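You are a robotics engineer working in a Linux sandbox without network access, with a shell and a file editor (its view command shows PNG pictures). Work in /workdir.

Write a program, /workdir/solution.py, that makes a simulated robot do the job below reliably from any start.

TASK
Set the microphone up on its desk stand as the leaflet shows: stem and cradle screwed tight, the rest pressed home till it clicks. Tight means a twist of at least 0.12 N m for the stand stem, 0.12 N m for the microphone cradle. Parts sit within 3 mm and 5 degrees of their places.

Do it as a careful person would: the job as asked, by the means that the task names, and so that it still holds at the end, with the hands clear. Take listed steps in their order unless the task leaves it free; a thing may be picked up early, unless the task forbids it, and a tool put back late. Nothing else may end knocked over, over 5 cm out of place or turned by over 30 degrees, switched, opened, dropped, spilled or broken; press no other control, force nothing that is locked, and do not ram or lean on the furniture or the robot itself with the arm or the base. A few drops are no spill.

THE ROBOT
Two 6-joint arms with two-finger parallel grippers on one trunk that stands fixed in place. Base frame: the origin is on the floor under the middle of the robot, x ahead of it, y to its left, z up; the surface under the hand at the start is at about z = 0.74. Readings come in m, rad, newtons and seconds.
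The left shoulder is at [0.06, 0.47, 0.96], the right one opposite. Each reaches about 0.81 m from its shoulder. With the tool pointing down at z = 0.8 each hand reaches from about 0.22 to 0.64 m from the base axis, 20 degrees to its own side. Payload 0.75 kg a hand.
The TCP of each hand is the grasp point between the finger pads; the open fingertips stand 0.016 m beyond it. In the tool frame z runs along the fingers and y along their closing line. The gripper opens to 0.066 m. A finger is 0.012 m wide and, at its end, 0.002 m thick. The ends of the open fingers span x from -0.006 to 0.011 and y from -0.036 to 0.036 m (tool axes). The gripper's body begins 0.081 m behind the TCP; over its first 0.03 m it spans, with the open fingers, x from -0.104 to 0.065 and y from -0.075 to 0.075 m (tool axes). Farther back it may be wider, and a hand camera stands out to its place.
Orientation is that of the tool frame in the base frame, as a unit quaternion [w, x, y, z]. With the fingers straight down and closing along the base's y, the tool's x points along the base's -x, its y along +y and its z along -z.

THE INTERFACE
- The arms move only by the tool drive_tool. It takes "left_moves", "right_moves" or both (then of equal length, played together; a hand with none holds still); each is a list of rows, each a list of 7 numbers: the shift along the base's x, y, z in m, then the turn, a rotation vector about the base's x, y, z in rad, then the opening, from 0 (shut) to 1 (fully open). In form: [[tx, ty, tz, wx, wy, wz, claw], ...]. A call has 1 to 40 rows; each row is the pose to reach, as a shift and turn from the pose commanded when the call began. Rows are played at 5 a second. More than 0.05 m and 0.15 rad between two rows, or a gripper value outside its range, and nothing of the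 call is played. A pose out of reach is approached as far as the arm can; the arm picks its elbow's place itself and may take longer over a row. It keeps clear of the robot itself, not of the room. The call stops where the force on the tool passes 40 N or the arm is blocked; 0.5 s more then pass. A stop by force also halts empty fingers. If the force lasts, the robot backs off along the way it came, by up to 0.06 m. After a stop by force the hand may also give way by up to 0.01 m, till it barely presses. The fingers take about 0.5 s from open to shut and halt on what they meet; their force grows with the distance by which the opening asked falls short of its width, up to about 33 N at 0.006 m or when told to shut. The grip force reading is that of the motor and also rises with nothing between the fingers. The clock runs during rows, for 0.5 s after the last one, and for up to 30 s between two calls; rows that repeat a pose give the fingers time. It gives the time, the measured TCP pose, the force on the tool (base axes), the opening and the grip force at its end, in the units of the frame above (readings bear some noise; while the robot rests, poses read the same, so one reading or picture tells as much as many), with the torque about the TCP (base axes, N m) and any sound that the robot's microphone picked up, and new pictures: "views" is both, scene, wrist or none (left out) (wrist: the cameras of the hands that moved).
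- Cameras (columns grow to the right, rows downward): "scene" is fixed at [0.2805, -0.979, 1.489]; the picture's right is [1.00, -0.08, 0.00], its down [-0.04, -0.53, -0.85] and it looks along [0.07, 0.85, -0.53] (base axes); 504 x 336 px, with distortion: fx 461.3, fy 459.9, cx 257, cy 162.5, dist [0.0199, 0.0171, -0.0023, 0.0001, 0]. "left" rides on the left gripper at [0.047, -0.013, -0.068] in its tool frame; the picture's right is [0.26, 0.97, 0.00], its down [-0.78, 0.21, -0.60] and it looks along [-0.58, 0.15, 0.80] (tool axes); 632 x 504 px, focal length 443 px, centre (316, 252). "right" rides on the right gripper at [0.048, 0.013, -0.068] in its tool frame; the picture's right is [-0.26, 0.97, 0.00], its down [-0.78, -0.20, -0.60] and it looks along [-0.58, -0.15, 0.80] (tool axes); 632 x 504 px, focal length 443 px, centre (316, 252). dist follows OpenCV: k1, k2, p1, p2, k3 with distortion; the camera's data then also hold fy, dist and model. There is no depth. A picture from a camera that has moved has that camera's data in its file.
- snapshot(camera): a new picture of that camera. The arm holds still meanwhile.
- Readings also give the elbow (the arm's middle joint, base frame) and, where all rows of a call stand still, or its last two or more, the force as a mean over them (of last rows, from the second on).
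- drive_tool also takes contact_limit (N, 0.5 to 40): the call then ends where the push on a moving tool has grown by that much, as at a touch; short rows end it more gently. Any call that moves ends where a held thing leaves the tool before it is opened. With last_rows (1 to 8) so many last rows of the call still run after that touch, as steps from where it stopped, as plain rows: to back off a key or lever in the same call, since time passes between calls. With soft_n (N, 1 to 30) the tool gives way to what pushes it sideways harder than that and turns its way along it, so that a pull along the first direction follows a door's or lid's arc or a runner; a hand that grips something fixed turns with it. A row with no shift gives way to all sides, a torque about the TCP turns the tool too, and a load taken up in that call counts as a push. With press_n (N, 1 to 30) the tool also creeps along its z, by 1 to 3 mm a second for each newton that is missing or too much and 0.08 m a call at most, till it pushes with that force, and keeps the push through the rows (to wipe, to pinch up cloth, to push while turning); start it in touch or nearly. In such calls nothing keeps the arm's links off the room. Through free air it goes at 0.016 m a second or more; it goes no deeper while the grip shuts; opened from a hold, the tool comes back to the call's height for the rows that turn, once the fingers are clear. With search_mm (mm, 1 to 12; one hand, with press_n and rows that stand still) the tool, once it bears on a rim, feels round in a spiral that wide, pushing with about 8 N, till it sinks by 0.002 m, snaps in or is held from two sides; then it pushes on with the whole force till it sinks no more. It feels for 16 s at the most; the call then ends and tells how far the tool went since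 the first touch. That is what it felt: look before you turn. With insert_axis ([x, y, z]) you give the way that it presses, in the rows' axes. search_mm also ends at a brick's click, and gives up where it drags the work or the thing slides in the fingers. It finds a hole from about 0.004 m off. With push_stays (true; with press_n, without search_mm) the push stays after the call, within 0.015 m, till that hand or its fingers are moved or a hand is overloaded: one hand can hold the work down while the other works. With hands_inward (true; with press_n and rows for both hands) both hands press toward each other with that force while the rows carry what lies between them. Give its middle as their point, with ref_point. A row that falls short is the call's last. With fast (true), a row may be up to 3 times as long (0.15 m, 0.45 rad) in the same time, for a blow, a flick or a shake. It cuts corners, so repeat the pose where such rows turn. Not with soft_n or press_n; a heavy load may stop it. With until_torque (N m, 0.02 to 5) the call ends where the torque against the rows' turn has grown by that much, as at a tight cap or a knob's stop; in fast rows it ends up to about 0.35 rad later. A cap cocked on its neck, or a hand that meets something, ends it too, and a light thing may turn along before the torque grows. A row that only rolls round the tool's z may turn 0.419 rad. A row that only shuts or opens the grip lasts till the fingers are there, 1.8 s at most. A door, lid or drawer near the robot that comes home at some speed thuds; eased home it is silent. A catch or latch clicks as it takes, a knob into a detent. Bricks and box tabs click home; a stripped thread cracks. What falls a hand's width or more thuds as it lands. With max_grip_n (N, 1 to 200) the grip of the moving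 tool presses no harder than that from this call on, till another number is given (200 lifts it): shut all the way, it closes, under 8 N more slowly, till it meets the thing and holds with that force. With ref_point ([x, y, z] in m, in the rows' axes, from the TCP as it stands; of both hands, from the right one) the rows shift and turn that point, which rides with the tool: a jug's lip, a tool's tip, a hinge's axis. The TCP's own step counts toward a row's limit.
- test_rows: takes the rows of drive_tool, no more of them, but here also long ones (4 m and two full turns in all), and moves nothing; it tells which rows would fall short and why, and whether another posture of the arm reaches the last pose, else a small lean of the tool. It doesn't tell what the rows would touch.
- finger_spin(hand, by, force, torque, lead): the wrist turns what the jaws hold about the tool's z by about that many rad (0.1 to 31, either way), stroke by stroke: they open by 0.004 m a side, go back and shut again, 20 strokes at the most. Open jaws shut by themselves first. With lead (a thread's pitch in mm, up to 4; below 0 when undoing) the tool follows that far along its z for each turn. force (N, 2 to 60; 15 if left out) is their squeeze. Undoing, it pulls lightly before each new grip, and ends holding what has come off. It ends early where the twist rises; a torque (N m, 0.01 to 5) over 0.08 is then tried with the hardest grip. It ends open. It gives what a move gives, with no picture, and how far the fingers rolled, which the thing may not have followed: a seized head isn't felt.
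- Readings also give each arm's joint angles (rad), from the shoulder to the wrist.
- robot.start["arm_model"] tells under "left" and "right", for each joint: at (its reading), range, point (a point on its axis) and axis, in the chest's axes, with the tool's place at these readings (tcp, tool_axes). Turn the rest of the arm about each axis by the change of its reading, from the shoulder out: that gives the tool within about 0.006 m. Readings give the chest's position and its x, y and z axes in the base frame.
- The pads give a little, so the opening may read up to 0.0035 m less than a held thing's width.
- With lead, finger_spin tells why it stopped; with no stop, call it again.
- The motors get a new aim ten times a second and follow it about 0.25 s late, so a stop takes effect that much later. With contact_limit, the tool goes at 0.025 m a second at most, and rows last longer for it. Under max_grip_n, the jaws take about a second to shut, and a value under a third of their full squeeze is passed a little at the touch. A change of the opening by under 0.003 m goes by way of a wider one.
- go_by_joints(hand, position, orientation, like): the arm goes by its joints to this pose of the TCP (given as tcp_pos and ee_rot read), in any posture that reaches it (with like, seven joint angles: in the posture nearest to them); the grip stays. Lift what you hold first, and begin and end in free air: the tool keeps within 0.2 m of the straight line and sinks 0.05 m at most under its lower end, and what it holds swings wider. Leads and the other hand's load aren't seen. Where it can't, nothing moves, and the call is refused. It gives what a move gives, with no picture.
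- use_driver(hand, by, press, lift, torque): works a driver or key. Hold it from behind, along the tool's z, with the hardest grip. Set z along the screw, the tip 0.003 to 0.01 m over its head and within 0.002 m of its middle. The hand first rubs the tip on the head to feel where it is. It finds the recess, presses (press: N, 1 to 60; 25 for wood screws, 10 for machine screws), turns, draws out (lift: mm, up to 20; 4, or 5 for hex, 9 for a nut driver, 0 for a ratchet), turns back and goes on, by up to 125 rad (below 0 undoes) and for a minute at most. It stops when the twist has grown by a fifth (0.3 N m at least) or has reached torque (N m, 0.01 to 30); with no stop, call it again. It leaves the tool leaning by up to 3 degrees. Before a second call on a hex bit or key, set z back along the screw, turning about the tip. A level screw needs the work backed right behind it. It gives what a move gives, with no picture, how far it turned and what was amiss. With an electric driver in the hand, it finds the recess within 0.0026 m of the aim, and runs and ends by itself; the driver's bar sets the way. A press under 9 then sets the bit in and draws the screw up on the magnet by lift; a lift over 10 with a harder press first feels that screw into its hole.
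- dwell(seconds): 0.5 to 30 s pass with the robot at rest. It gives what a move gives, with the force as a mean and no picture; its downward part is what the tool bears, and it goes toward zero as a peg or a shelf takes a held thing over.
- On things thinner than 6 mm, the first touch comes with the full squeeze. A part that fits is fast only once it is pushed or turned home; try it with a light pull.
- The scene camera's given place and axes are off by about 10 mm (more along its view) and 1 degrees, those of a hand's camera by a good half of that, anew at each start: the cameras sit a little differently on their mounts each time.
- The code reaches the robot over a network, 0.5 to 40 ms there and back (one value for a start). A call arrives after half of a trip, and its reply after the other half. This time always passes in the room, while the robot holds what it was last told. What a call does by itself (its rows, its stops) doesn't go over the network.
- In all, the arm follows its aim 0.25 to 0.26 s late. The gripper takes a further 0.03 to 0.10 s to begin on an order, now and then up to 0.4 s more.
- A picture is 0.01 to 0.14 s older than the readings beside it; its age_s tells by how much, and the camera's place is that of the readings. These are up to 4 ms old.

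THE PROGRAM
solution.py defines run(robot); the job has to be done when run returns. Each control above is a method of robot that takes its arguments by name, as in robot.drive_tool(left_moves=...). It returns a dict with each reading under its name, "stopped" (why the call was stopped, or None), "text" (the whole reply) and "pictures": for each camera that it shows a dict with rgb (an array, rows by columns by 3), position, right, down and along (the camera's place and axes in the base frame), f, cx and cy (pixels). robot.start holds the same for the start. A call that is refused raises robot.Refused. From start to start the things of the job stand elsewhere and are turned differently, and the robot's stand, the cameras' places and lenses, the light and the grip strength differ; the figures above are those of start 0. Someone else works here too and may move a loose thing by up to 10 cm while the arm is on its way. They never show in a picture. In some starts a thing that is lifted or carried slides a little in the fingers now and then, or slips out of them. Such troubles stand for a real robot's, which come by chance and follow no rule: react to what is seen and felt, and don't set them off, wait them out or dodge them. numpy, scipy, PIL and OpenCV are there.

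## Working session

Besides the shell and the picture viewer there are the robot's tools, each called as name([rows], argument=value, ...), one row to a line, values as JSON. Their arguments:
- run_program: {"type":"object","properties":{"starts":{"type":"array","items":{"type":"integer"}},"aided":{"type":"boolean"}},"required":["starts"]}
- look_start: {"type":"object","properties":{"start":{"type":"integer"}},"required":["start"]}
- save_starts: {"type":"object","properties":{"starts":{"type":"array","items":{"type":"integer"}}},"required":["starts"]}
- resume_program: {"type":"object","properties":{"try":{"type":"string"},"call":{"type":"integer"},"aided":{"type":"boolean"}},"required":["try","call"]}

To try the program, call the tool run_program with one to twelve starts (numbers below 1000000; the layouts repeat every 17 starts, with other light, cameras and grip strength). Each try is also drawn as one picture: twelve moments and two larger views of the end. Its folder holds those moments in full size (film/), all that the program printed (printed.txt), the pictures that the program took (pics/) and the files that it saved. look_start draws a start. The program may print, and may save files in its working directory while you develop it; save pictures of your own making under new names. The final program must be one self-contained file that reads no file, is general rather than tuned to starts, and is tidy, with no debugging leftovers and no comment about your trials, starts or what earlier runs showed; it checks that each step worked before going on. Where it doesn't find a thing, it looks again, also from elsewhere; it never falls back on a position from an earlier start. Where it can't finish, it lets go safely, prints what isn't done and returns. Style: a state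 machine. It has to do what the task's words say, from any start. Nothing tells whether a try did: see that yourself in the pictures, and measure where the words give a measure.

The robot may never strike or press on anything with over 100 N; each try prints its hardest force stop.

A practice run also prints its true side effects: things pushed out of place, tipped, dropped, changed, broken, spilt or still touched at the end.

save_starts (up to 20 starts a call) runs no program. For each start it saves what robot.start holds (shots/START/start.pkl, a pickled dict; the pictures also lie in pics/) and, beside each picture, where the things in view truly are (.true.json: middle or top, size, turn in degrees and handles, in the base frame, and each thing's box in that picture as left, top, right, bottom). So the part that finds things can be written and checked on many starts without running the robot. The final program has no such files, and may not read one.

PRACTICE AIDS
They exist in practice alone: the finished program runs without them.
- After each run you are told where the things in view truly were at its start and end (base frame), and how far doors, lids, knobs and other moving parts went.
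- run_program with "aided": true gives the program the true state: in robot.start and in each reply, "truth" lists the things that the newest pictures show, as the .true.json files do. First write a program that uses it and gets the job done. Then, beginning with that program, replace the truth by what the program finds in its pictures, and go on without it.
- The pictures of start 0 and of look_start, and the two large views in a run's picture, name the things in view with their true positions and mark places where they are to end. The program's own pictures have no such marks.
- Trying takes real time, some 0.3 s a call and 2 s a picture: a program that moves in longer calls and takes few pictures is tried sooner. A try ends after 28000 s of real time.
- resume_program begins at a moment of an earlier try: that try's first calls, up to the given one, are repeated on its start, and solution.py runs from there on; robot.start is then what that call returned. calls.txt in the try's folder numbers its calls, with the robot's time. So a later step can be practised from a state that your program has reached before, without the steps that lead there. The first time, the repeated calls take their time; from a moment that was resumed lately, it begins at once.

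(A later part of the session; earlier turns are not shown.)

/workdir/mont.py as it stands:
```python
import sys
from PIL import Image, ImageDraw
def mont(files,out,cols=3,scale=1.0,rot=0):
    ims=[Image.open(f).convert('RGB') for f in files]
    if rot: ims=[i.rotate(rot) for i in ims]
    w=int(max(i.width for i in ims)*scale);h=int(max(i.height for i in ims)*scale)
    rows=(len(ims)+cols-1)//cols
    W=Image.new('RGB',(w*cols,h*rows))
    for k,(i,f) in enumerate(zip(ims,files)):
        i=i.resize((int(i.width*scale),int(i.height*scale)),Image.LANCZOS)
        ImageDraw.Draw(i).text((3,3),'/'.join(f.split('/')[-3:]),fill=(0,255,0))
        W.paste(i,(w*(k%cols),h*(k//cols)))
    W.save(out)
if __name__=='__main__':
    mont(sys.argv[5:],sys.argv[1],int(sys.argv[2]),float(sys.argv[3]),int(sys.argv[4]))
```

```bash
cd /workdir && cat src/40_picture* && cat dev/harness.py && cat mk.sh && cat dev/ed.py && cat dev/fake.py && ls dev runs | head -100
```

```text
# ---------------------------------------------------------------- one picture

def camera_pose(shot):
    u, _, v = np.linalg.svd(np.column_stack([shot["right"], shot["down"], shot["along"]]))
    return pose(shot["position"], u @ v)


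def blur(image, sigma):
    return cv2.GaussianBlur(image, (0, 0), sigma)


def round_kernel(radius):
    return cv2.getStructuringElement(cv2.MORPH_ELLIPSE, (2 * radius + 1,) * 2)


def direction_bin(normals):
    return np.round(np.arctan2(normals[:, 1], normals[:, 0]) * 8 / np.pi).astype(int) % 8


class View:
    """A hand camera's picture, the readings that go with it and what was measured in it."""

    def __init__(self, side, shot, q, width):
        self.side, self.q, self.width = side, q, width
        self.rgb = np.asarray(shot["rgb"])
        self.size = np.array(self.rgb.shape[1::-1])
        self.focal, self.centre = shot["f"], np.array([shot["cx"], shot["cy"]]) - 0.5
        self.on_tool = inverse(chain(side, q)[0]) @ camera_pose(shot)
        self.sightings, self.block, self.maps = {}, None, {}
        self.open_pixels = np.ones(self.rgb.shape[:2], bool)

    def project(self, points):
        return self.focal * points[..., :2] / np.maximum(points[..., 2:], 0.003) + self.centre

    def lookup(self, image, pixels, layer=None):
        """The image's values at the pixels, and which of them are in the picture and off the fingers."""
        whole = np.clip(pixels + 0.5, 0, self.size - 1).astype(np.int32)
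        column, row = whole[..., 0], whole[..., 1]
        shown = ((whole > 0) & (whole < self.size - 1)).all(-1) & self.open_pixels[row, column]
        return image[row, column] if layer is None else image[layer, row, column], shown

    def mask_fingers(self, camera_on_tool):
        mask = np.zeros(self.rgb.shape[:2], np.uint8)
        for sign in (-1, 1):
            corners = apply(inverse(camera_on_tool), finger_corners(self.width, sign, -0.055))
            cv2.fillConvexPoly(mask, cv2.convexHull(self.project(corners).astype(np.int32)), 1)
        self.open_pixels = cv2.dilate(mask, round_kernel(5)) == 0

    def wood(self):
        """Which pixels have the colour of the table's top."""
        if "wood" not in self.maps:
            red, green, blue = cv2.split(np.log(blur(self.rgb.astype(np.float32), 1.2) + 4))
            warmth, tint, light = red - blue, green - (red + blue) / 2, (red + green + blue) / 3
            likely = (warmth > 0.35) & (warmth < 0.95) & (np.abs(tint - 0.1) < 0.08) & (light > 4.2)
            usual = [np.median(x[likely]) if likely.any() else 9 for x in (warmth, tint, light)]
            self.maps["wood"] = ((np.abs(warmth - usual[0]) < 0.22) & (np.abs(tint - usual[1]) < 0.05)
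                                 & (light > usual[2] - 0.75))
        return self.maps["wood"]

    def edge_maps(self, reach):
        """For eight directions, how much more edge lies within reach of a pixel than is usual round it."""
        if reach not in self.maps:
            image = blur(self.rgb.astype(np.float32), 1.0)
            gx, gy = cv2.Sobel(image, -1, 1, 0) / 4, cv2.Sobel(image, -1, 0, 1) / 4
            a, b = blur((gx * gx - gy * gy).mean(2), 1.0), blur((2 * gx * gy).mean(2), 1.0)
            size = np.hypot(a, b) + 1e-6
            contrast = np.maximum(np.sqrt(size) - 2, 0) / (image.mean(2) + 30)
            strength = contrast / (contrast + 0.08)
            maps = []
            for angle in np.arange(8, dtype=np.float32) * np.pi / 4:
                edge = strength * np.maximum(0, (a * np.cos(angle) + b * np.sin(angle)) / size) ** 3
                edge = blur(cv2.dilate(edge, round_kernel(reach - 1)), reach / 2)
                maps.append((100 * (edge - 0.7 * cv2.blur(edge, (41, 41)))).astype(np.int8))
            self.maps[reach] = np.array(maps)
        return self.maps[reach]

    def smooth(self, grain=0):
        """The picture without noise, and without light specks up to a radius in pixels."""
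        if ("smooth", grain) not in self.maps:
            image = cv2.morphologyEx(blur(self.rgb.astype(np.float32), 0.7), cv2.MORPH_OPEN, round_kernel(grain))
            self.maps["smooth", grain] = image
        return self.maps["smooth", grain]

    def find_edges(self, pixels, normals, kinds, reach, distance):
        """How far along its normal each expected edge lies, in pixels, and how clear it is (0 to 1)."""
        steps = np.arange(-reach - 2, reach + 3)
        across = pixels[:, None] + steps[:, None] * normals[:, None]
        sideways = normals[:, None, ::-1] * [-1.5, 1.5]

        def sample(image):
            return sum(cv2.remap(image, (across + k * sideways).astype(np.float32), None, cv2.INTER_LINEAR,
                                 borderMode=cv2.BORDER_REPLICATE) for k in (-1, 0, 1)) / 3

        profile, mesh = sample(self.smooth()), kinds == MESH
        if mesh.any():
            profile[mesh] = sample(self.smooth(min(10, round(2 * MM * self.focal / distance))))[mesh]
        light = profile.mean(2)
        signal = np.choose(np.where(mesh, STEP, kinds)[:, None], [
            np.linalg.norm(profile[:, 3:-1] - profile[:, 1:-3], axis=2) / 1.73,
            np.minimum(light[:, 4:], light[:, :-4]) - light[:, 2:-2],
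            cv2.GaussianBlur(profile[..., 0] - profile[..., 1], (7, 1), 1.5)[:, 2:-2] / 2])
        contrast = np.maximum(signal, 0) / (light[:, 2:-2] + 30)
        before, here, after = signal[:, :-2], signal[:, 1:-1], signal[:, 2:]
        clear = ((here >= before) & (here > after) & (here > 2.5)) * (contrast / (contrast + 0.08))[:, 1:-1]
        steps = steps[3:-3]
        best = np.arange(len(pixels)), (clear * np.exp(-(steps / reach) ** 2)).argmax(1)
        curve = np.minimum(before[best] - 2 * here[best] + after[best], -1e-6)
        return steps[best[1]] + np.clip((before[best] - after[best]) / (2 * curve), -0.5, 0.5), clear[best]

    def edge_pixels(self, T, points, tangents):
        """Where a shape's edge points show when it stands at T before the camera, and their normals."""
        near = apply(T, points)
        pixels = self.project(near)
        along = self.project(apply(T, points + tangents * MM)) - pixels
        usable = (near[:, 2] > 0.025) & (np.linalg.norm(along, axis=1) * near[:, 2] / self.focal > 0.25 * MM)
        return pixels, unit(along)[:, ::-1] * [-1, 1], usable

    def finger_outline(self, camera_on_tool):
        """The fingers' outline as points and directions in the tool's axes."""
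        edges = []
        for sign in (-1, 1):
            corners = finger_corners(self.width, sign, -0.034)
            pixels = self.project(apply(inverse(camera_on_tool), corners)).astype(np.float32)
            hull = cv2.convexHull(pixels, returnPoints=False).ravel()
            edges += [along_line(corners[a], corners[b], 1.2 * MM)
                      for a, b in zip(hull, np.roll(hull, 1)) if min(a, b) < 4]
        points, tangents = (np.vstack(x) for x in zip(*edges))
        return points, tangents, np.full(len(points), STEP)

    def measure(self, T, points, tangents, kinds, reach, loose, home=np.zeros(6)):
        """Fits edge points of a shape that is expected at T before the camera.

        Returns a Sighting, or None if too little is in the picture. The pose may be about as far as
        loose from T @ twist(home).
        """
        pixels, normals, usable = self.edge_pixels(T, points, tangents)
        usable &= ((pixels > 4) & (pixels < self.size - 5)).all(1)
        if usable.sum() < 12:
            return None
        points, pixels, normals = points[usable], pixels[usable], normals[usable]
        near = apply(T, points)
        offset, clear = self.find_edges(pixels, normals, kinds[usable], reach, near[:, 2].mean())
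        slope = np.c_[normals, -(normals * near[:, :2]).sum(1) / near[:, 2]] * self.focal / near[:, 2:]
        slope = slope @ T[:3, :3]
        J = np.c_[slope, np.cross(points, slope)]
        change = np.zeros(6)
        for scale in np.array([0.6, 0.4, 0.3, 0.25, 0.25]) * max(reach, 4):
            weight = clear / (1 + ((offset - J @ change) / scale) ** 2) ** 2
            H, b = J.T @ (J * weight[:, None]) * 0.5, J.T @ (weight * offset) * 0.5
            change = np.linalg.solve(H + np.diag(loose ** -2.0), b + home / loose ** 2)
        damping = np.linalg.inv(np.eye(6) + H * SHAPE_ERROR ** 2)
        return Sighting(T, damping @ H, damping @ b, change, weight.mean(), len(points))


SHAPE_ERROR = np.array([0.15 * MM] * 3 + [0.003] * 3)
BY_CHANCE = 0.1


@dataclass
class Sighting:
    """What one picture says about a pose before the camera: the cost d'Hd - 2b'd of T @ twist(d)."""
    T: np.ndarray
    H: np.ndarray
    b: np.ndarray
    best: np.ndarray
    quality: float
    count: int
    misfit: float = 0.0

    @property
    def pose(self):
        return self.T @ twist(self.best)

    @property
    def support(self):
        """How many more of the edge points were found than by chance."""
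        return self.count * (self.quality - BY_CHANCE)

    def surprise(self, expected, loose):
        """The squared number of standard deviations from a pose that is known to within loose."""
        off = self.best - untwist(inverse(self.T) @ expected)
        return off @ self.H @ np.linalg.solve(np.eye(6) + loose[:, None] ** 2 * self.H, off)


import pickle, time, os, traceback
np.set_printoptions(precision=4, suppress=True, linewidth=170)
VERBOSE=0;LOGF=open('log.txt','w')
NAMES={'stand stem':'stem','microphone body':'body','mesh grille':'grille','microphone cradle':'cradle','stand base':'base','shield holder':'holder','pop shield':'shield'}
def say(*a): print(*a,file=LOGF,flush=True)
class Spy:
    def __init__(s,robot): s.r=robot;s.start=robot.start;s.Refused=robot.Refused;s.n=0;s.log=[];s.truth={};s.clock=0
    def __getattr__(s,name):
        f=getattr(s.r,name)
        def call(**k):
            r=f(**k);s.n+=1;s.clock=r.get('clock',s.clock)
            for t in r.get('truth') or []: s.truth[NAMES.get(t['name'],t['name'])]=t
            s.log.append((name,k,{a:b for a,b in r.items() if a!='pictures'}))
            if r.get('stopped') or r.get('heard'): say('  !',s.n,r.get('stopped'),r.get('heard'))
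            return r
        return call
def overlay(w,v,names):
    im=(255*(v.rgb[...,::-1]/255.)**.7).astype(np.uint8).copy()
    for n in names:
        T=w.before_camera(v,n)
        for u in v.project(apply(T,w.edges(v,n,T)[0])):
            if (abs(u)<2000).all(): cv2.circle(im,tuple((u+.5).astype(int).tolist()),1,(0,255,0),-1)
    return np.ascontiguousarray(im[::-1,::-1])
def instrument(job,spy):
    w=job.world;os.makedirs('ov',exist_ok=True)
    def state(n):
        f=getattr(job,n)
        def g(*a):
            say('==',spy.n,'t%.0f'%spy.clock,n,job.name,job.hand and job.hand.side,*a)
            try: return f(*a)
            except Trouble as t: say('  TROUBLE',t);raise
            except Exception: print(traceback.format_exc()[-700:]);raise
        setattr(job,n,g)
    for n in 'survey find draw_base_near pick hand_over carry enter start_thread screw press check recover finish put_down give_up'.split():
        if hasattr(job,n): state(n)
    sh=w.shows
    def shows(v,n):
        r=sh(v,n);r and r>.2 and say('  shows',n,len(v),round(r,2),w.where(n)[:3,3].round(3),np.degrees(lean_of(w.where(n))).round());return r
    w.shows=shows
    fit=job.scout.fit
    def fit2(view,*names):
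        old={n:w.where(n) for n in names};k=w.views.index(view)
        try: fit(view,*names)
        finally:
            out=[]
            for n in names:
                seen=view.sightings.get(w.things[n][0]);d=untwist(inverse(old[n])@w.where(n))
                out.append('%s %s'%(n,seen and 'q%.2f/%d d%s%s'%(seen.quality,seen.count,(d[:3]*1e3).round(1),np.degrees(d[3:]).round(1)+0)))
                t=spy.truth.get(n)
            if job.name in names and 'base' in names:
                T=job.off_seat();out.append('off%s l%.1f'%((T[:3,3]*1e3).round(1),np.degrees(lean_of(T))))
                t=spy.truth.get(job.name)
                if t: out.append('T%s %s'%(t['centre'],t.get('tilt')))
            say('  v%d c%d'%(k,spy.n),view.side[0],*out)
            cv2.imwrite('ov/%03d.jpg'%k,overlay(w,view,names))
    job.scout.fit=fit2
    for h in job.hands.values():
        def wrap_(h,n,show):
            f=getattr(h,n)
            def g(*a,**k):
                r=f(*a,**k);s=show(h,a,k)
                if s: say('    ',n,s)
                return r
            setattr(h,n,g)
        wrap_(h,'move',lambda h,a,k:VERBOSE and 'err %s dq %s lead %s'%(((h.tool[:3,3]-a[0][:3,3])*1e3).round(1),((h.q-h.joints(a[0]))*1e3).round(1),((h.lead-h.slack(h.q)[0])*1e3).round(1)))
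        wrap_(h,'grip',lambda h,a,k:a[0]==0 and 'w%.4f'%h.width)
        wrap_(h,'roll',lambda h,a,k:a[0]>0 and '%.2f q6 %.2f tw %.3f Fz %.1f'%(a[0],h.q[5],h.twist,h.force[2]))
        wrap_(h,'follow',lambda h,a,k:len(a)>1 and job.name in w.things and a[1] not in(.5,6,10) and 'F%g Fz %.1f off%s'%(a[1],h.force[2],(job.off_seat()[:3,3]*1e3).round(1)))
def run(robot):
    spy=Spy(robot);t=time.process_time();job=Job(spy);instrument(job,spy);w=job.world
    try: MAIN(job,spy)
    except Exception: print(traceback.format_exc()[-900:])
    print(spy.n,'calls, cpu %.0f'%(time.process_time()-t),[s for s in job.stage.values()])
    V=[dict(side=v.side,q=v.q,width=v.width,on_tool=v.on_tool,rgb=np.asarray(v.rgb).astype(np.uint8),focal=v.focal) for v in w.views]
    pickle.dump(dict(views=V,log=spy.log,x=w.x[:36],things={n:w.where(n) for n in w.things},clutter=job.room.clutter,mounts=w.mounts),open('state.pkl','wb'))
def MAIN(job,spy): job.run()
#!/bin/sh
cd /workdir; for f in src/*.py; do cat $f; printf '\n\n'; done | head -c -2 > final.py
cat final.py dev/harness.py "$@" > solution.py; python -m py_compile solution.py
def _p(p): return p if p[0]=='/' else '/workdir/'+(p if '/' in p else 'src/'+p)
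def edit(p,*pairs):
    p=_p(p);s=open(p).read()
    for a,b in pairs:
        assert s.count(a)==1,(p,a,s.count(a))
        s=s.replace(a,b)
    open(p,'w').write(s)
def between(p,a,b):
    s=open(_p(p)).read();i=s.index(a);return s[i:s.index(b,i) if b else None]
def swap(p,a,b,new): edit(p,(between(p,a,b),new))
# kinematic dry run of the state machine: fake.py layouts [seed] ; seed>0 moves things
exec(open('/workdir/dev/lib.py').read())
exec(open('/workdir/src/80_job.py').read())
V0,D0=thaw('/workdir/runs/036_start11')
import traceback
class FR:
    class Refused(Exception): pass
    start=pickle.load(open('/workdir/shots/0/start.pkl','rb'))
def dry(layout,seed=0,hook=None,verbose=False):
    job=Job(FR());w=job.world;room=job.room;P=shot_truth(layout);rng=np.random.default_rng(seed*100+layout);notes=[];stat=dict(rows=0,minfree=1,where='')
    for n in('base','holder','stem','cradle','body','grille'): w.put(n,P[n])
    w.fix('shield','holder',pose())
    if seed:
        for n in rng.choice(['base','holder','stem','cradle','body','grille'],2,replace=False):
            for _ in range(100):
                a=rng.uniform(0,7);T=shifted(w.where(n),rng.uniform(.04,.1)*np.array([np.cos(a),np.sin(a),0]))
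                if w.solids(w.group(n)).distance(T[None,:3,3]+.01*Z)[0]>(.09 if n=='base' else .05) and .26<T[0,3]<(.52 if n=='base' else .64): w.renew(n,T);notes.append('moved %s %s'%(n,T[:2,3].round(2)));break
    c=CLUTTER_CORNER+CLUTTER_STEP*grid(*map(np.arange,CLUTTER_CELLS));taken=((c[:,0]>.72)&(c[:,2]<TABLE+.18)).reshape(CLUTTER_CELLS)
    room.clutter=(ndimage.distance_transform_edt(~taken)-ndimage.distance_transform_edt(taken))*CLUTTER_STEP
    turned_={'a':0}
    def patch(h):
        def follow(Q,push=0,hold=0,**k):
            Q=np.array(Q);assert np.isfinite(Q).all()
            if not within_range(Q).all(): notes.append('RANGE %s %s %s'%(stat['state'],job.name,Q[~within_range(Q)][0].round(2)))
            t=[job.name,'base','table']+([job.part.partner,'holder'] if job.name else [])
            free=room.clearance(h.side,Q[within_range(Q)],h.width,h.load,t,room.other_arm(h.side) if stat['state']!='hand_over' else Solids())
            if len(free) and free.min()<stat['minfree']: stat['minfree']=free.min();stat['where']='%s %s %s'%(stat['state'],job.name,[f.name for f in traceback.extract_stack()[-4:-1]])
            h.q=Q[-1];stat['rows']+=len(Q)+hold+2.5
            if h.load and stat['state']=='press' and job.off_seat()[2,3]<.001:
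                h.clicked=True;h.q=h.joints(job.aim(0))
            return dict(stopped=None)
        def grip(x):
            h.claw=min(1,x/FULL_OPENING);stat['rows']+=5
            n='base' if stat['state']=='draw_base_near' else job.name;h.width=x or (h.width if h.load else width_in(n,inverse(w.where(n))@h.tool)-.001)
            return dict(stopped=None)
        def roll(a,step,hold=0,**k):
            h.q=h.q+np.eye(6)[5]*a;stat['rows']+=abs(a)/step+hold+2.5;h.twist=.3
            if k:
                turned_['a']+=a
                if turned_['a']>24:
                    turned_['a']=0;h.q=h.q-np.eye(6)[5]*a/2;w.put(job.name,job.seat(),ON_STAND);return dict(stopped='torque')
            return dict(stopped=None)
        h.follow,h.grip,h.roll,h.view=follow,grip,roll,lambda:w.views[0]
    for h in job.hands.values(): patch(h)
    job.scout.fit=w.refit=lambda *a:None;w.observe=lambda *a:None;w.shows=lambda *a:1;job.scout.survey=lambda:None
    for n in 'survey find draw_base_near pick hand_over carry enter start_thread screw press check recover finish put_down give_up'.split():
        if hasattr(job,n):
            def g(n=n,f=getattr(job,n)):
                stat['state']=n
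                if verbose: print(n,job.name,job.hand and job.hand.side,file=sys.stderr)
                if n in('draw_base_near','hand_over','put_down','give_up'): notes.append(n+' '+str(job.name))
                if n=='recover': notes.append('TROUBLE %s: %s'%(job.name,OUT.getvalue().strip().split('Trouble:')[-1]))
                if n=='screw': notes.append('stroke %s'%((s:=job.planner.stroke(job.name)) and '%s %.1f'%(s[0].side[0],s[2]-s[1])))
                if hook: hook(job,n,rng,notes)
                try: return f()
                except Trouble: raise
                except Exception: traceback.print_exc();raise
            setattr(job,n,g)
    import io,contextlib;t=time.time();OUT=io.StringIO()
    with contextlib.redirect_stdout(OUT): job.run()
    print(layout,seed,'OK' if set(job.stage.values())=={CHECKED} else 'FAIL','%.0fs cpu %.0fs'%(stat['rows']/5,time.time()-t),'free %.0f at %s'%(stat['minfree']*1e3,stat['where']),'; '.join(dict.fromkeys(notes)),flush=True)
    return job
if __name__=='__main__':
    for seed in eval(sys.argv[2]) if len(sys.argv)>2 else [0]:
        for L in eval(sys.argv[1]): dry(L,seed,verbose=len(sys.argv)>3)
dev:
b1.py
b2.py
b3.py
b4.py
b5.py
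base.py
c1.py
c2.py
c3.py
cal11.pkl
cal13.pkl
cal7.pkl
cal8.pkl
calG.pkl
calX.pkl
cals.py
cases.py
casesa.pkl
casesb.pkl
crop.py
d1.py
d2.py
d3.py
e1.py
e2.py
e3.py
e4.py
ed.py
ep.py
ep.sh
ep2.py
f1.py
f2.py
fake.py
fall.py
fit0.pkl
fit1.pkl
fmean.pkl
fs.py
g1.py
g2.py
g3.py
g4.py
g5.py
gp.pkl
h1.py
h2.py
h3.py
h4.py
h5.py
h6.py
harness.py
kin.py
lib.py
look_log.py
mock.py
mot.py
o1.txt
o2.txt
p1.py
p2.py
p3.py
p4.py
p5.py
p6.py
p7.py
p8.py
p9.py
phys.py
r1.py
r2.py
r3.py
r4.py
replay.py
s1.py
show.py
stat.py
t1.py
t2.py
t3.py
t4.py
t5.py
t6.py
t7.py
t8.py
t9.py
u1.py
u2.py
v1.py
v2.py
v3.py
vis.py
w1.py
why.py
why2.py
why3.py
x1.py
x2.py
x3.py
```

```bash
cd /workdir && ls runs | tail -22 && grep -n "shield" runs/044_start34/log.txt | head -3 && awk '/pick shield/{f=1} f' runs/044_start34/log.txt | head -90 | cut -c1-200
```

```text
042_start23
042_start24
042_start25
042_start26
042_start27
042_start28
043_start23
043_start27
043_start28
043_start29
043_start30
043_start31
044_start32
044_start33
044_start34
044_start35
044_start36
044_start37
044_start38
044_start39
044_start40
044_start41
2:  shows shield 14 0.68 [0.416 0.165 0.74 ] 0.0
68:  shows shield 2 0.56 [0.417 0.165 0.74 ] 0.0
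129:  shows shield 2 0.66 [0.417 0.164 0.74 ] 0.0
== 385 t668 pick shield left
  v74 c389 l shield q0.77/115 d[ 0.1 -0.4  0.3][ 0.   0.  -0.1]
  v75 c392 l shield q0.74/81 d[-0.2 -0.  -0.4][0. 0. 0.]
     grip w0.0055
  v76 c395 l shield q0.70/38 d[-0.4 -0.5  0.1][ 0.1 -0.3  0.1]
== 395 t685 carry shield left
== 395 t685 hand_over shield left
  v77 c397 l shield q0.68/37 d[-0.1  0.1  0.3][ 0.1 -0.1  0. ]
  v78 c401 r shield q0.56/160 d[2.7 2.4 4.8][ 0.4 -0.2 -2.4]
  v79 c404 r shield q0.48/114 d[ 0.5 -0.   0.5][-0.1 -0.3  0.2]
     grip w0.0055
  v80 c409 r shield q0.51/64 d[ 0.6  0.3 -0.2][ 0.1  0.2 -0.1]
== 409 t709 carry shield right
  v81 c413 r base q0.37/271 d[-0.5  0.9  0.4][ 0.   0.  -0.2] shield q0.54/82 d[-0.2 -0.5 -0.4][-0.4 -0.4  1.9] off[123.1 -36.1  11.1] l29.8
  v82 c415 r shield q0.51/83 d[ 0.1 -0.   0. ][ 0.  -0.1  0.9] base q0.43/159 d[ 0.  -0.6 -0.1][-0.1  0.1  0. ] off[ 1.   0.8 27.7] l0.5
== 415 t727 enter shield right
  v83 c418 r shield q0.50/85 d[ 0.  -0.   0.1][0.  0.  0.2] base q0.38/150 d[0.2 0.  0. ][ 0.  -0.1  0. ] off[-0.6  0.2 17. ] l0.1
     follow F0.2 Fz 5.2 off[-0.9  1.  14.8]
     follow F0.2 Fz 7.0 off[-0.8  1.  14.6]
     follow F2.2 Fz 9.4 off[-0.8  1.3 14.5]
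     follow F4.2 Fz 13.2 off[-0.6  1.  14.4]
  v84 c423 r shield q0.47/84 d[ 0.1  0.1 -0. ][0.1 0.  0. ] base q0.35/151 d[ 0.2  0.1 -0. ][0. 0. 0.] off[-0.8  1.  14.4] l1.1
  v85 c431 r shield q0.50/84 d[-0.1 -0.   0.1][ 0.   0.1 -0.4] base q0.39/153 d[ 0.  -0.1  0. ][0. 0. 0.] off[-0.4  1.  19. ] l0.2
  v86 c434 r shield q0.47/83 d[ 0.1 -0.  -0. ][0.  0.  0.1] base q0.38/153 d[0.  0.  0.1][0. 0. 0.] off[ 0.2 -0.3 18.2] l0.2
     follow F0.2 Fz 4.7 off[ 0.6 -0.2 14.7]
     follow F0.2 Fz 5.8 off[-0.4  0.6 14.4]
     follow F2.2 Fz 8.0 off[-0.7  0.6 14.3]
     follow F4.2 Fz 13.8 off[ 0.   0.3 14.2]
  v87 c439 r shield q0.47/80 d[ 0.2  0.  -0.1][ 0.1  0.2 -0.3] base q0.38/148 d[ 0.1 -0.4 -0.2][-0.1  0.   0. ] off[ 0.1  0.7 14.3] l1.2
  v88 c444 r shield q0.46/73 d[ 0.1  0.5 -0. ][ 0.3 -0.1 -2.1] base q0.38/151 d[-0.2  0.3  0.1][0. 0. 0.] off[-0.8 -0.1 17.6] l0.3
     follow F0.2 Fz 3.4 off[-2.2  1.2 14.5]
     follow F0.2 Fz 4.6 off[-2.3  1.3 14.4]
     follow F2.2 Fz 8.9 off[-2.2  1.4 14.2]
     follow F4.2 Fz 12.7 off[-0.5  0.9 14.1]
  v89 c449 r shield q0.51/77 d[-1.2  0.5  0.1][ 0.4  0.9 -0.2] base q0.37/134 d[ 0.1 -0.2 -0. ][0. 0. 0.] off[-1.9  1.7 14.3] l1.8
  v90 c453 r shield q0.52/57 d[ 0.1 -0.4  0.1][-0.4 -0.8 -0.3] base q0.34/139 d[-0.4  0.2 -0. ][0. 0. 0.] off[ 1.1 -1.2 18.8] l0.6
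  v91 c457 r shield q0.52/65 d[ 0.  -0.1 -0.1][ 0.   0.2 -0.1] base q0.37/137 d[0.5 0.  0.2][ 0.  -0.1  0. ] off[ 0.2  0.8 16.9] l0.3
     follow F0.2 Fz 6.1 off[-0.6  1.5 14.1]
     follow F0.2 Fz 6.0 off[-0.7  1.6 14.1]
     follow F2.2 Fz 9.3 off[-1.2  1.7 14.1]
     follow F4.2 Fz 13.5 off[-0.3  1.5 13.8]
  v92 c462 r shield q0.43/70 d[-0.4  0.  -1. ][0.  0.  0.3] base q0.36/134 d[ 0.  -0.3 -0.2][0. 0. 0.] off[-0.7  1.9 13. ] l1.3
  v93 c471 r shield q0.50/64 d[ 0.4 -0.1  1.1][-0.1  0.1 -0.4] base q0.37/141 d[-0.1  0.4 -0.1][0.1 0.  0. ] off[ 0.  -0.5 20.1] l0.3
     follow F0.2 Fz 2.1 off[-0.4 -0.3 16.5]
     follow F0.2 Fz 3.9 off[-0.1  0.1 14.6]
     follow F0.2 Fz 6.2 off[-0.5  0.7 14.3]
     follow F2.2 Fz 9.4 off[-0.4  0.7 14.3]
     follow F4.2 Fz 12.6 off[ 0.1  0.3 14.1]
  v94 c477 r shield q0.47/61 d[-0.6  0.2 -1.1][0.1 0.2 0.4] base q0.32/120 d[-0.1 -0.5  0.1][0. 0. 0.] off[-0.4  1.  13. ] l1.4
  v95 c481 r shield q0.39/79 d[ 0.6 -0.8  1.1][-0.6  0.2  0.1] base q0.38/136 d[-0.1  0.3  0.1][0. 0. 0.] off[ 1.4 -1.5 20. ] l1.1
  v96 c490 r shield q0.43/69 d[ 0.5  0.2 -0.1][ 0.2 -0.5 -0.5] base q0.39/156 d[-0.   0.5 -0.2][0.1 0.  0. ] off[-0.1  2.2 20.3] l0.6
  v97 c497 r shield q0.43/70 d[-0.7  0.4  0.2][ 0.2 -0.2 -0.1] base q0.35/136 d[ 0.  -0.5  0.1][0. 0. 0.] off[-0.9  0.3 17.5] l0.5
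     follow F0.2 Fz 5.0 off[ 0.4 -0.5 14.4]
     follow F0.2 Fz 7.9 off[-1.1  1.  14.3]
     follow F2.2 Fz 11.2 off[-1.2  1.4 14.2]
     follow F4.2 Fz 14.8 off[-0.3  1.3 14. ]
  v98 c502 r shield q0.46/73 d[-0.  -0.2  0.1][-0.2  0.1  0.1] base q0.32/125 d[ 0.1 -0.1  0. ][0. 0. 0.] off[-0.4  1.2 14. ] l1.0
  v99 c506 r shield q0.44/74 d[ 0.3 -0.1  0.1][-0.1  0.1 -0.2] base q0.35/138 d[-0.2  0.2  0. ][0. 0. 0.] off[ 1.7 -0.5 17.8] l0.2
     follow F0.2 Fz 4.0 off[ 2.1 -1.6 15. ]
     follow F0.2 Fz 5.8 off[ 1.7 -0.4 14.1]
     follow F2.2 Fz 10.7 off[ 1.6 -0.2 14. ]
     follow F4.2 Fz 13.6 off[ 2.3 -0.6 13.9]
  v100 c511 r shield q0.43/73 d[-1.   0.3  0. ][0.2 0.5 0.5] base q0.33/120 d[ 0.3 -0.4 -0.1][-0.1  0.   0. ] off[ 0.9  0.  14.1] l1.3
  v101 c514 r shield q0.45/76 d[ 2.2 -0.6 -0.4][-0.3 -0.1 -0.7] base q0.36/142 d[0.  0.3 0.1][ 0.1 -0.1  0. ] off[ 3.3  0.  18. ] l0.3
  v102 c517 r shield q0.41/74 d[ 1.7 -0.3 -0.3][-0.1  0.5 -1. ] base q0.36/134 d[0. 0. 0.][0. 0. 0.] off[ 3.2 -0.2 16.5] l0.4
  v103 c519 r shield q0.47/78 d[-1.6  0.5  0.3][ 0.2 -0.5  0.5] base q0.37/136 d[ 0.   0.1 -0. ][0. 0. 0.] off[-0.1  1.4 18.2] l0.5
     follow F0.2 Fz 3.7 off[ 0.3  0.3 13.7]
     follow F0.2 Fz 7.8 off[-0.   0.5 13.5]
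     follow F2.2 Fz 7.7 off[-0.2  0.9 13.4]
     follow F4.2 Fz 14.3 off[ 0.3  1.2 13.4]
  v104 c524 r shield q0.46/79 d[ 0.1 -0.3  0. ][-0.2  0.1  0.6] base q0.33/125 d[ 0. -0.  0.][0. 0. 0.] off[ 0.4  0.9 13.4] l0.9
  TROUBLE the shield does not go on
== 525 t870 recover shield right
     grip w0.0055
== 529 t876 carry shield right
  v105 c532 r base q0.39/232 d[0.2 0.4 0.3][ 0.1 -0.1  0. ] shield q0.38/80 d[-0.  -0.1  0. ][-0.1  0.   0.3] off[106.8 -51.6   4.8] l35.3
  v106 c534 r shield q0.47/80 d[-0.2  0.4  0.1][ 0.2 -0.2 -1. ] base q0.42/139 d[-0.4 -0.3 -0.4][-0.1  0.   0. ] off[ 1.1 -0.2 31.9] l0.4
== 534 t887 enter shield right
  v107 c536 r shield q0.48/80 d[ 0.2 -0.1 -0. ][0.  0.1 0. ] base q0.32/130 d[-0.3 -0.2  0.1][0. 0. 0.] off[-0.5 -1.3 18.6] l0.4
     follow F0.2 Fz 2.4 off[-0.4 -1.3 15.7]
     follow F0.2 Fz 3.8 off[-0.3 -1.5 13.5]
     follow F0.2 Fz 7.2 off[-1.1 -1.  13.4]
     follow F2.2 Fz 8.8 off[-1.7 -0.3 13.6]
     follow F4.2 Fz 11.8 off[-1.  -0.7 13.3]
  v108 c542 r shield q0.39/81 d[-0.1  0.1  0. ][ 0.1 -0.2  0.4] base q0.30/116 d[-0.1 -0.1 -0. ][0. 0. 0.] off[-1.1 -0.5 13.4] l0.9
  v109 c552 r shield q0.46/80 d[ 0.2 -0.2  0.1][-0.1  0.3  0. ] base q0.33/135 d[ 0.2 -0.   0.1][-0.1  0.   0. ] off[-1.8 -2.3 17. ] l0.1
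  v110 c557 r shield q0.45/80 d[ 0.5 -0.  -0.2][ 0.   0.1 -0.2] base q0.34/141 d[-0.3  0.3  0.1][0.1 0.  0. ] off[-1.5 -1.4 18. ] l0.2
     follow F0.2 Fz 2.8 off[-1.6 -0.2 15.2]
     follow F0.2 Fz 3.1 off[-2.1 -0.1 12.9]
     follow F0.2 Fz 3.9 off[-2.8 -0.1 12.4]
```

```bash
cd /workdir && python mont.py /tmp/a.jpg 3 0.8 0 runs/044_start34/ov/074.jpg runs/044_start34/ov/078.jpg runs/044_start34/ov/080.jpg runs/044_start34/ov/081.jpg runs/044_start34/ov/083.jpg runs/044_start34/ov/104.jpg && cat dev/stat.py && cat dev/fall.py
```

```text
import re,glob,sys
for pat in sys.argv[2:]:
  for f in sorted(glob.glob('/workdir/runs/%s*/log.txt'%pat)):
    L=open(f).read().split('\n== ')
    for b in L:
        h=b.split('\n')[0].split()
        if len(h)>3 and h[2]=='enter' and h[3] in sys.argv[1].split(','):
            seq=[];prev=None
            for l in b.split('\n')[1:]:
                m=re.search(r'off\[([^\]]*)\]',l)
                if not m: continue
                o=[float(x) for x in m.group(1).split()]
                if 'follow' in l: prev=o
                elif prev: seq.append('(%.1f %.1f %.1f)'%tuple(o));prev=None
            print(f.split('/')[-2][:12],h[3],h[4][0],*seq)
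__name__='x';exec(open('/workdir/dev/fake.py').read())
def hook(job,n,rng,notes):
    w=job.world;done=job.__dict__.setdefault('fell',set())
    if n=='pick' and job.name not in done:
        name=job.name;done.add(name);p=w.where(name)[:3,3];del w.things[name];sh=SHAPES[name]
        for _ in range(300):
            pitch=rng.choice(FALLEN_PITCHES[name]);a=rng.uniform(0,7)
            T=pose(p+rng.uniform(.03,.12)*np.array([np.cos(a),np.sin(a),0]),spin(2,rng.uniform(0,7)))@sh.stance(pitch)
            b=np.array(LOAD_BALLS[name])*MM;c=apply(T,b[:,:3])
            if (w.solids().distance(c)>b[:,3]).all() and c[:,0].min()>.22 and c[:,0].max()<.68: break
        w.put(name,T,FALLEN);notes.append('|%s %.1f %s'%(name,pitch,T[:2,3].round(2)))
for seed in eval(sys.argv[2]):
    for L in eval(sys.argv[1]): dry(L,seed,hook,len(sys.argv)>3)
```

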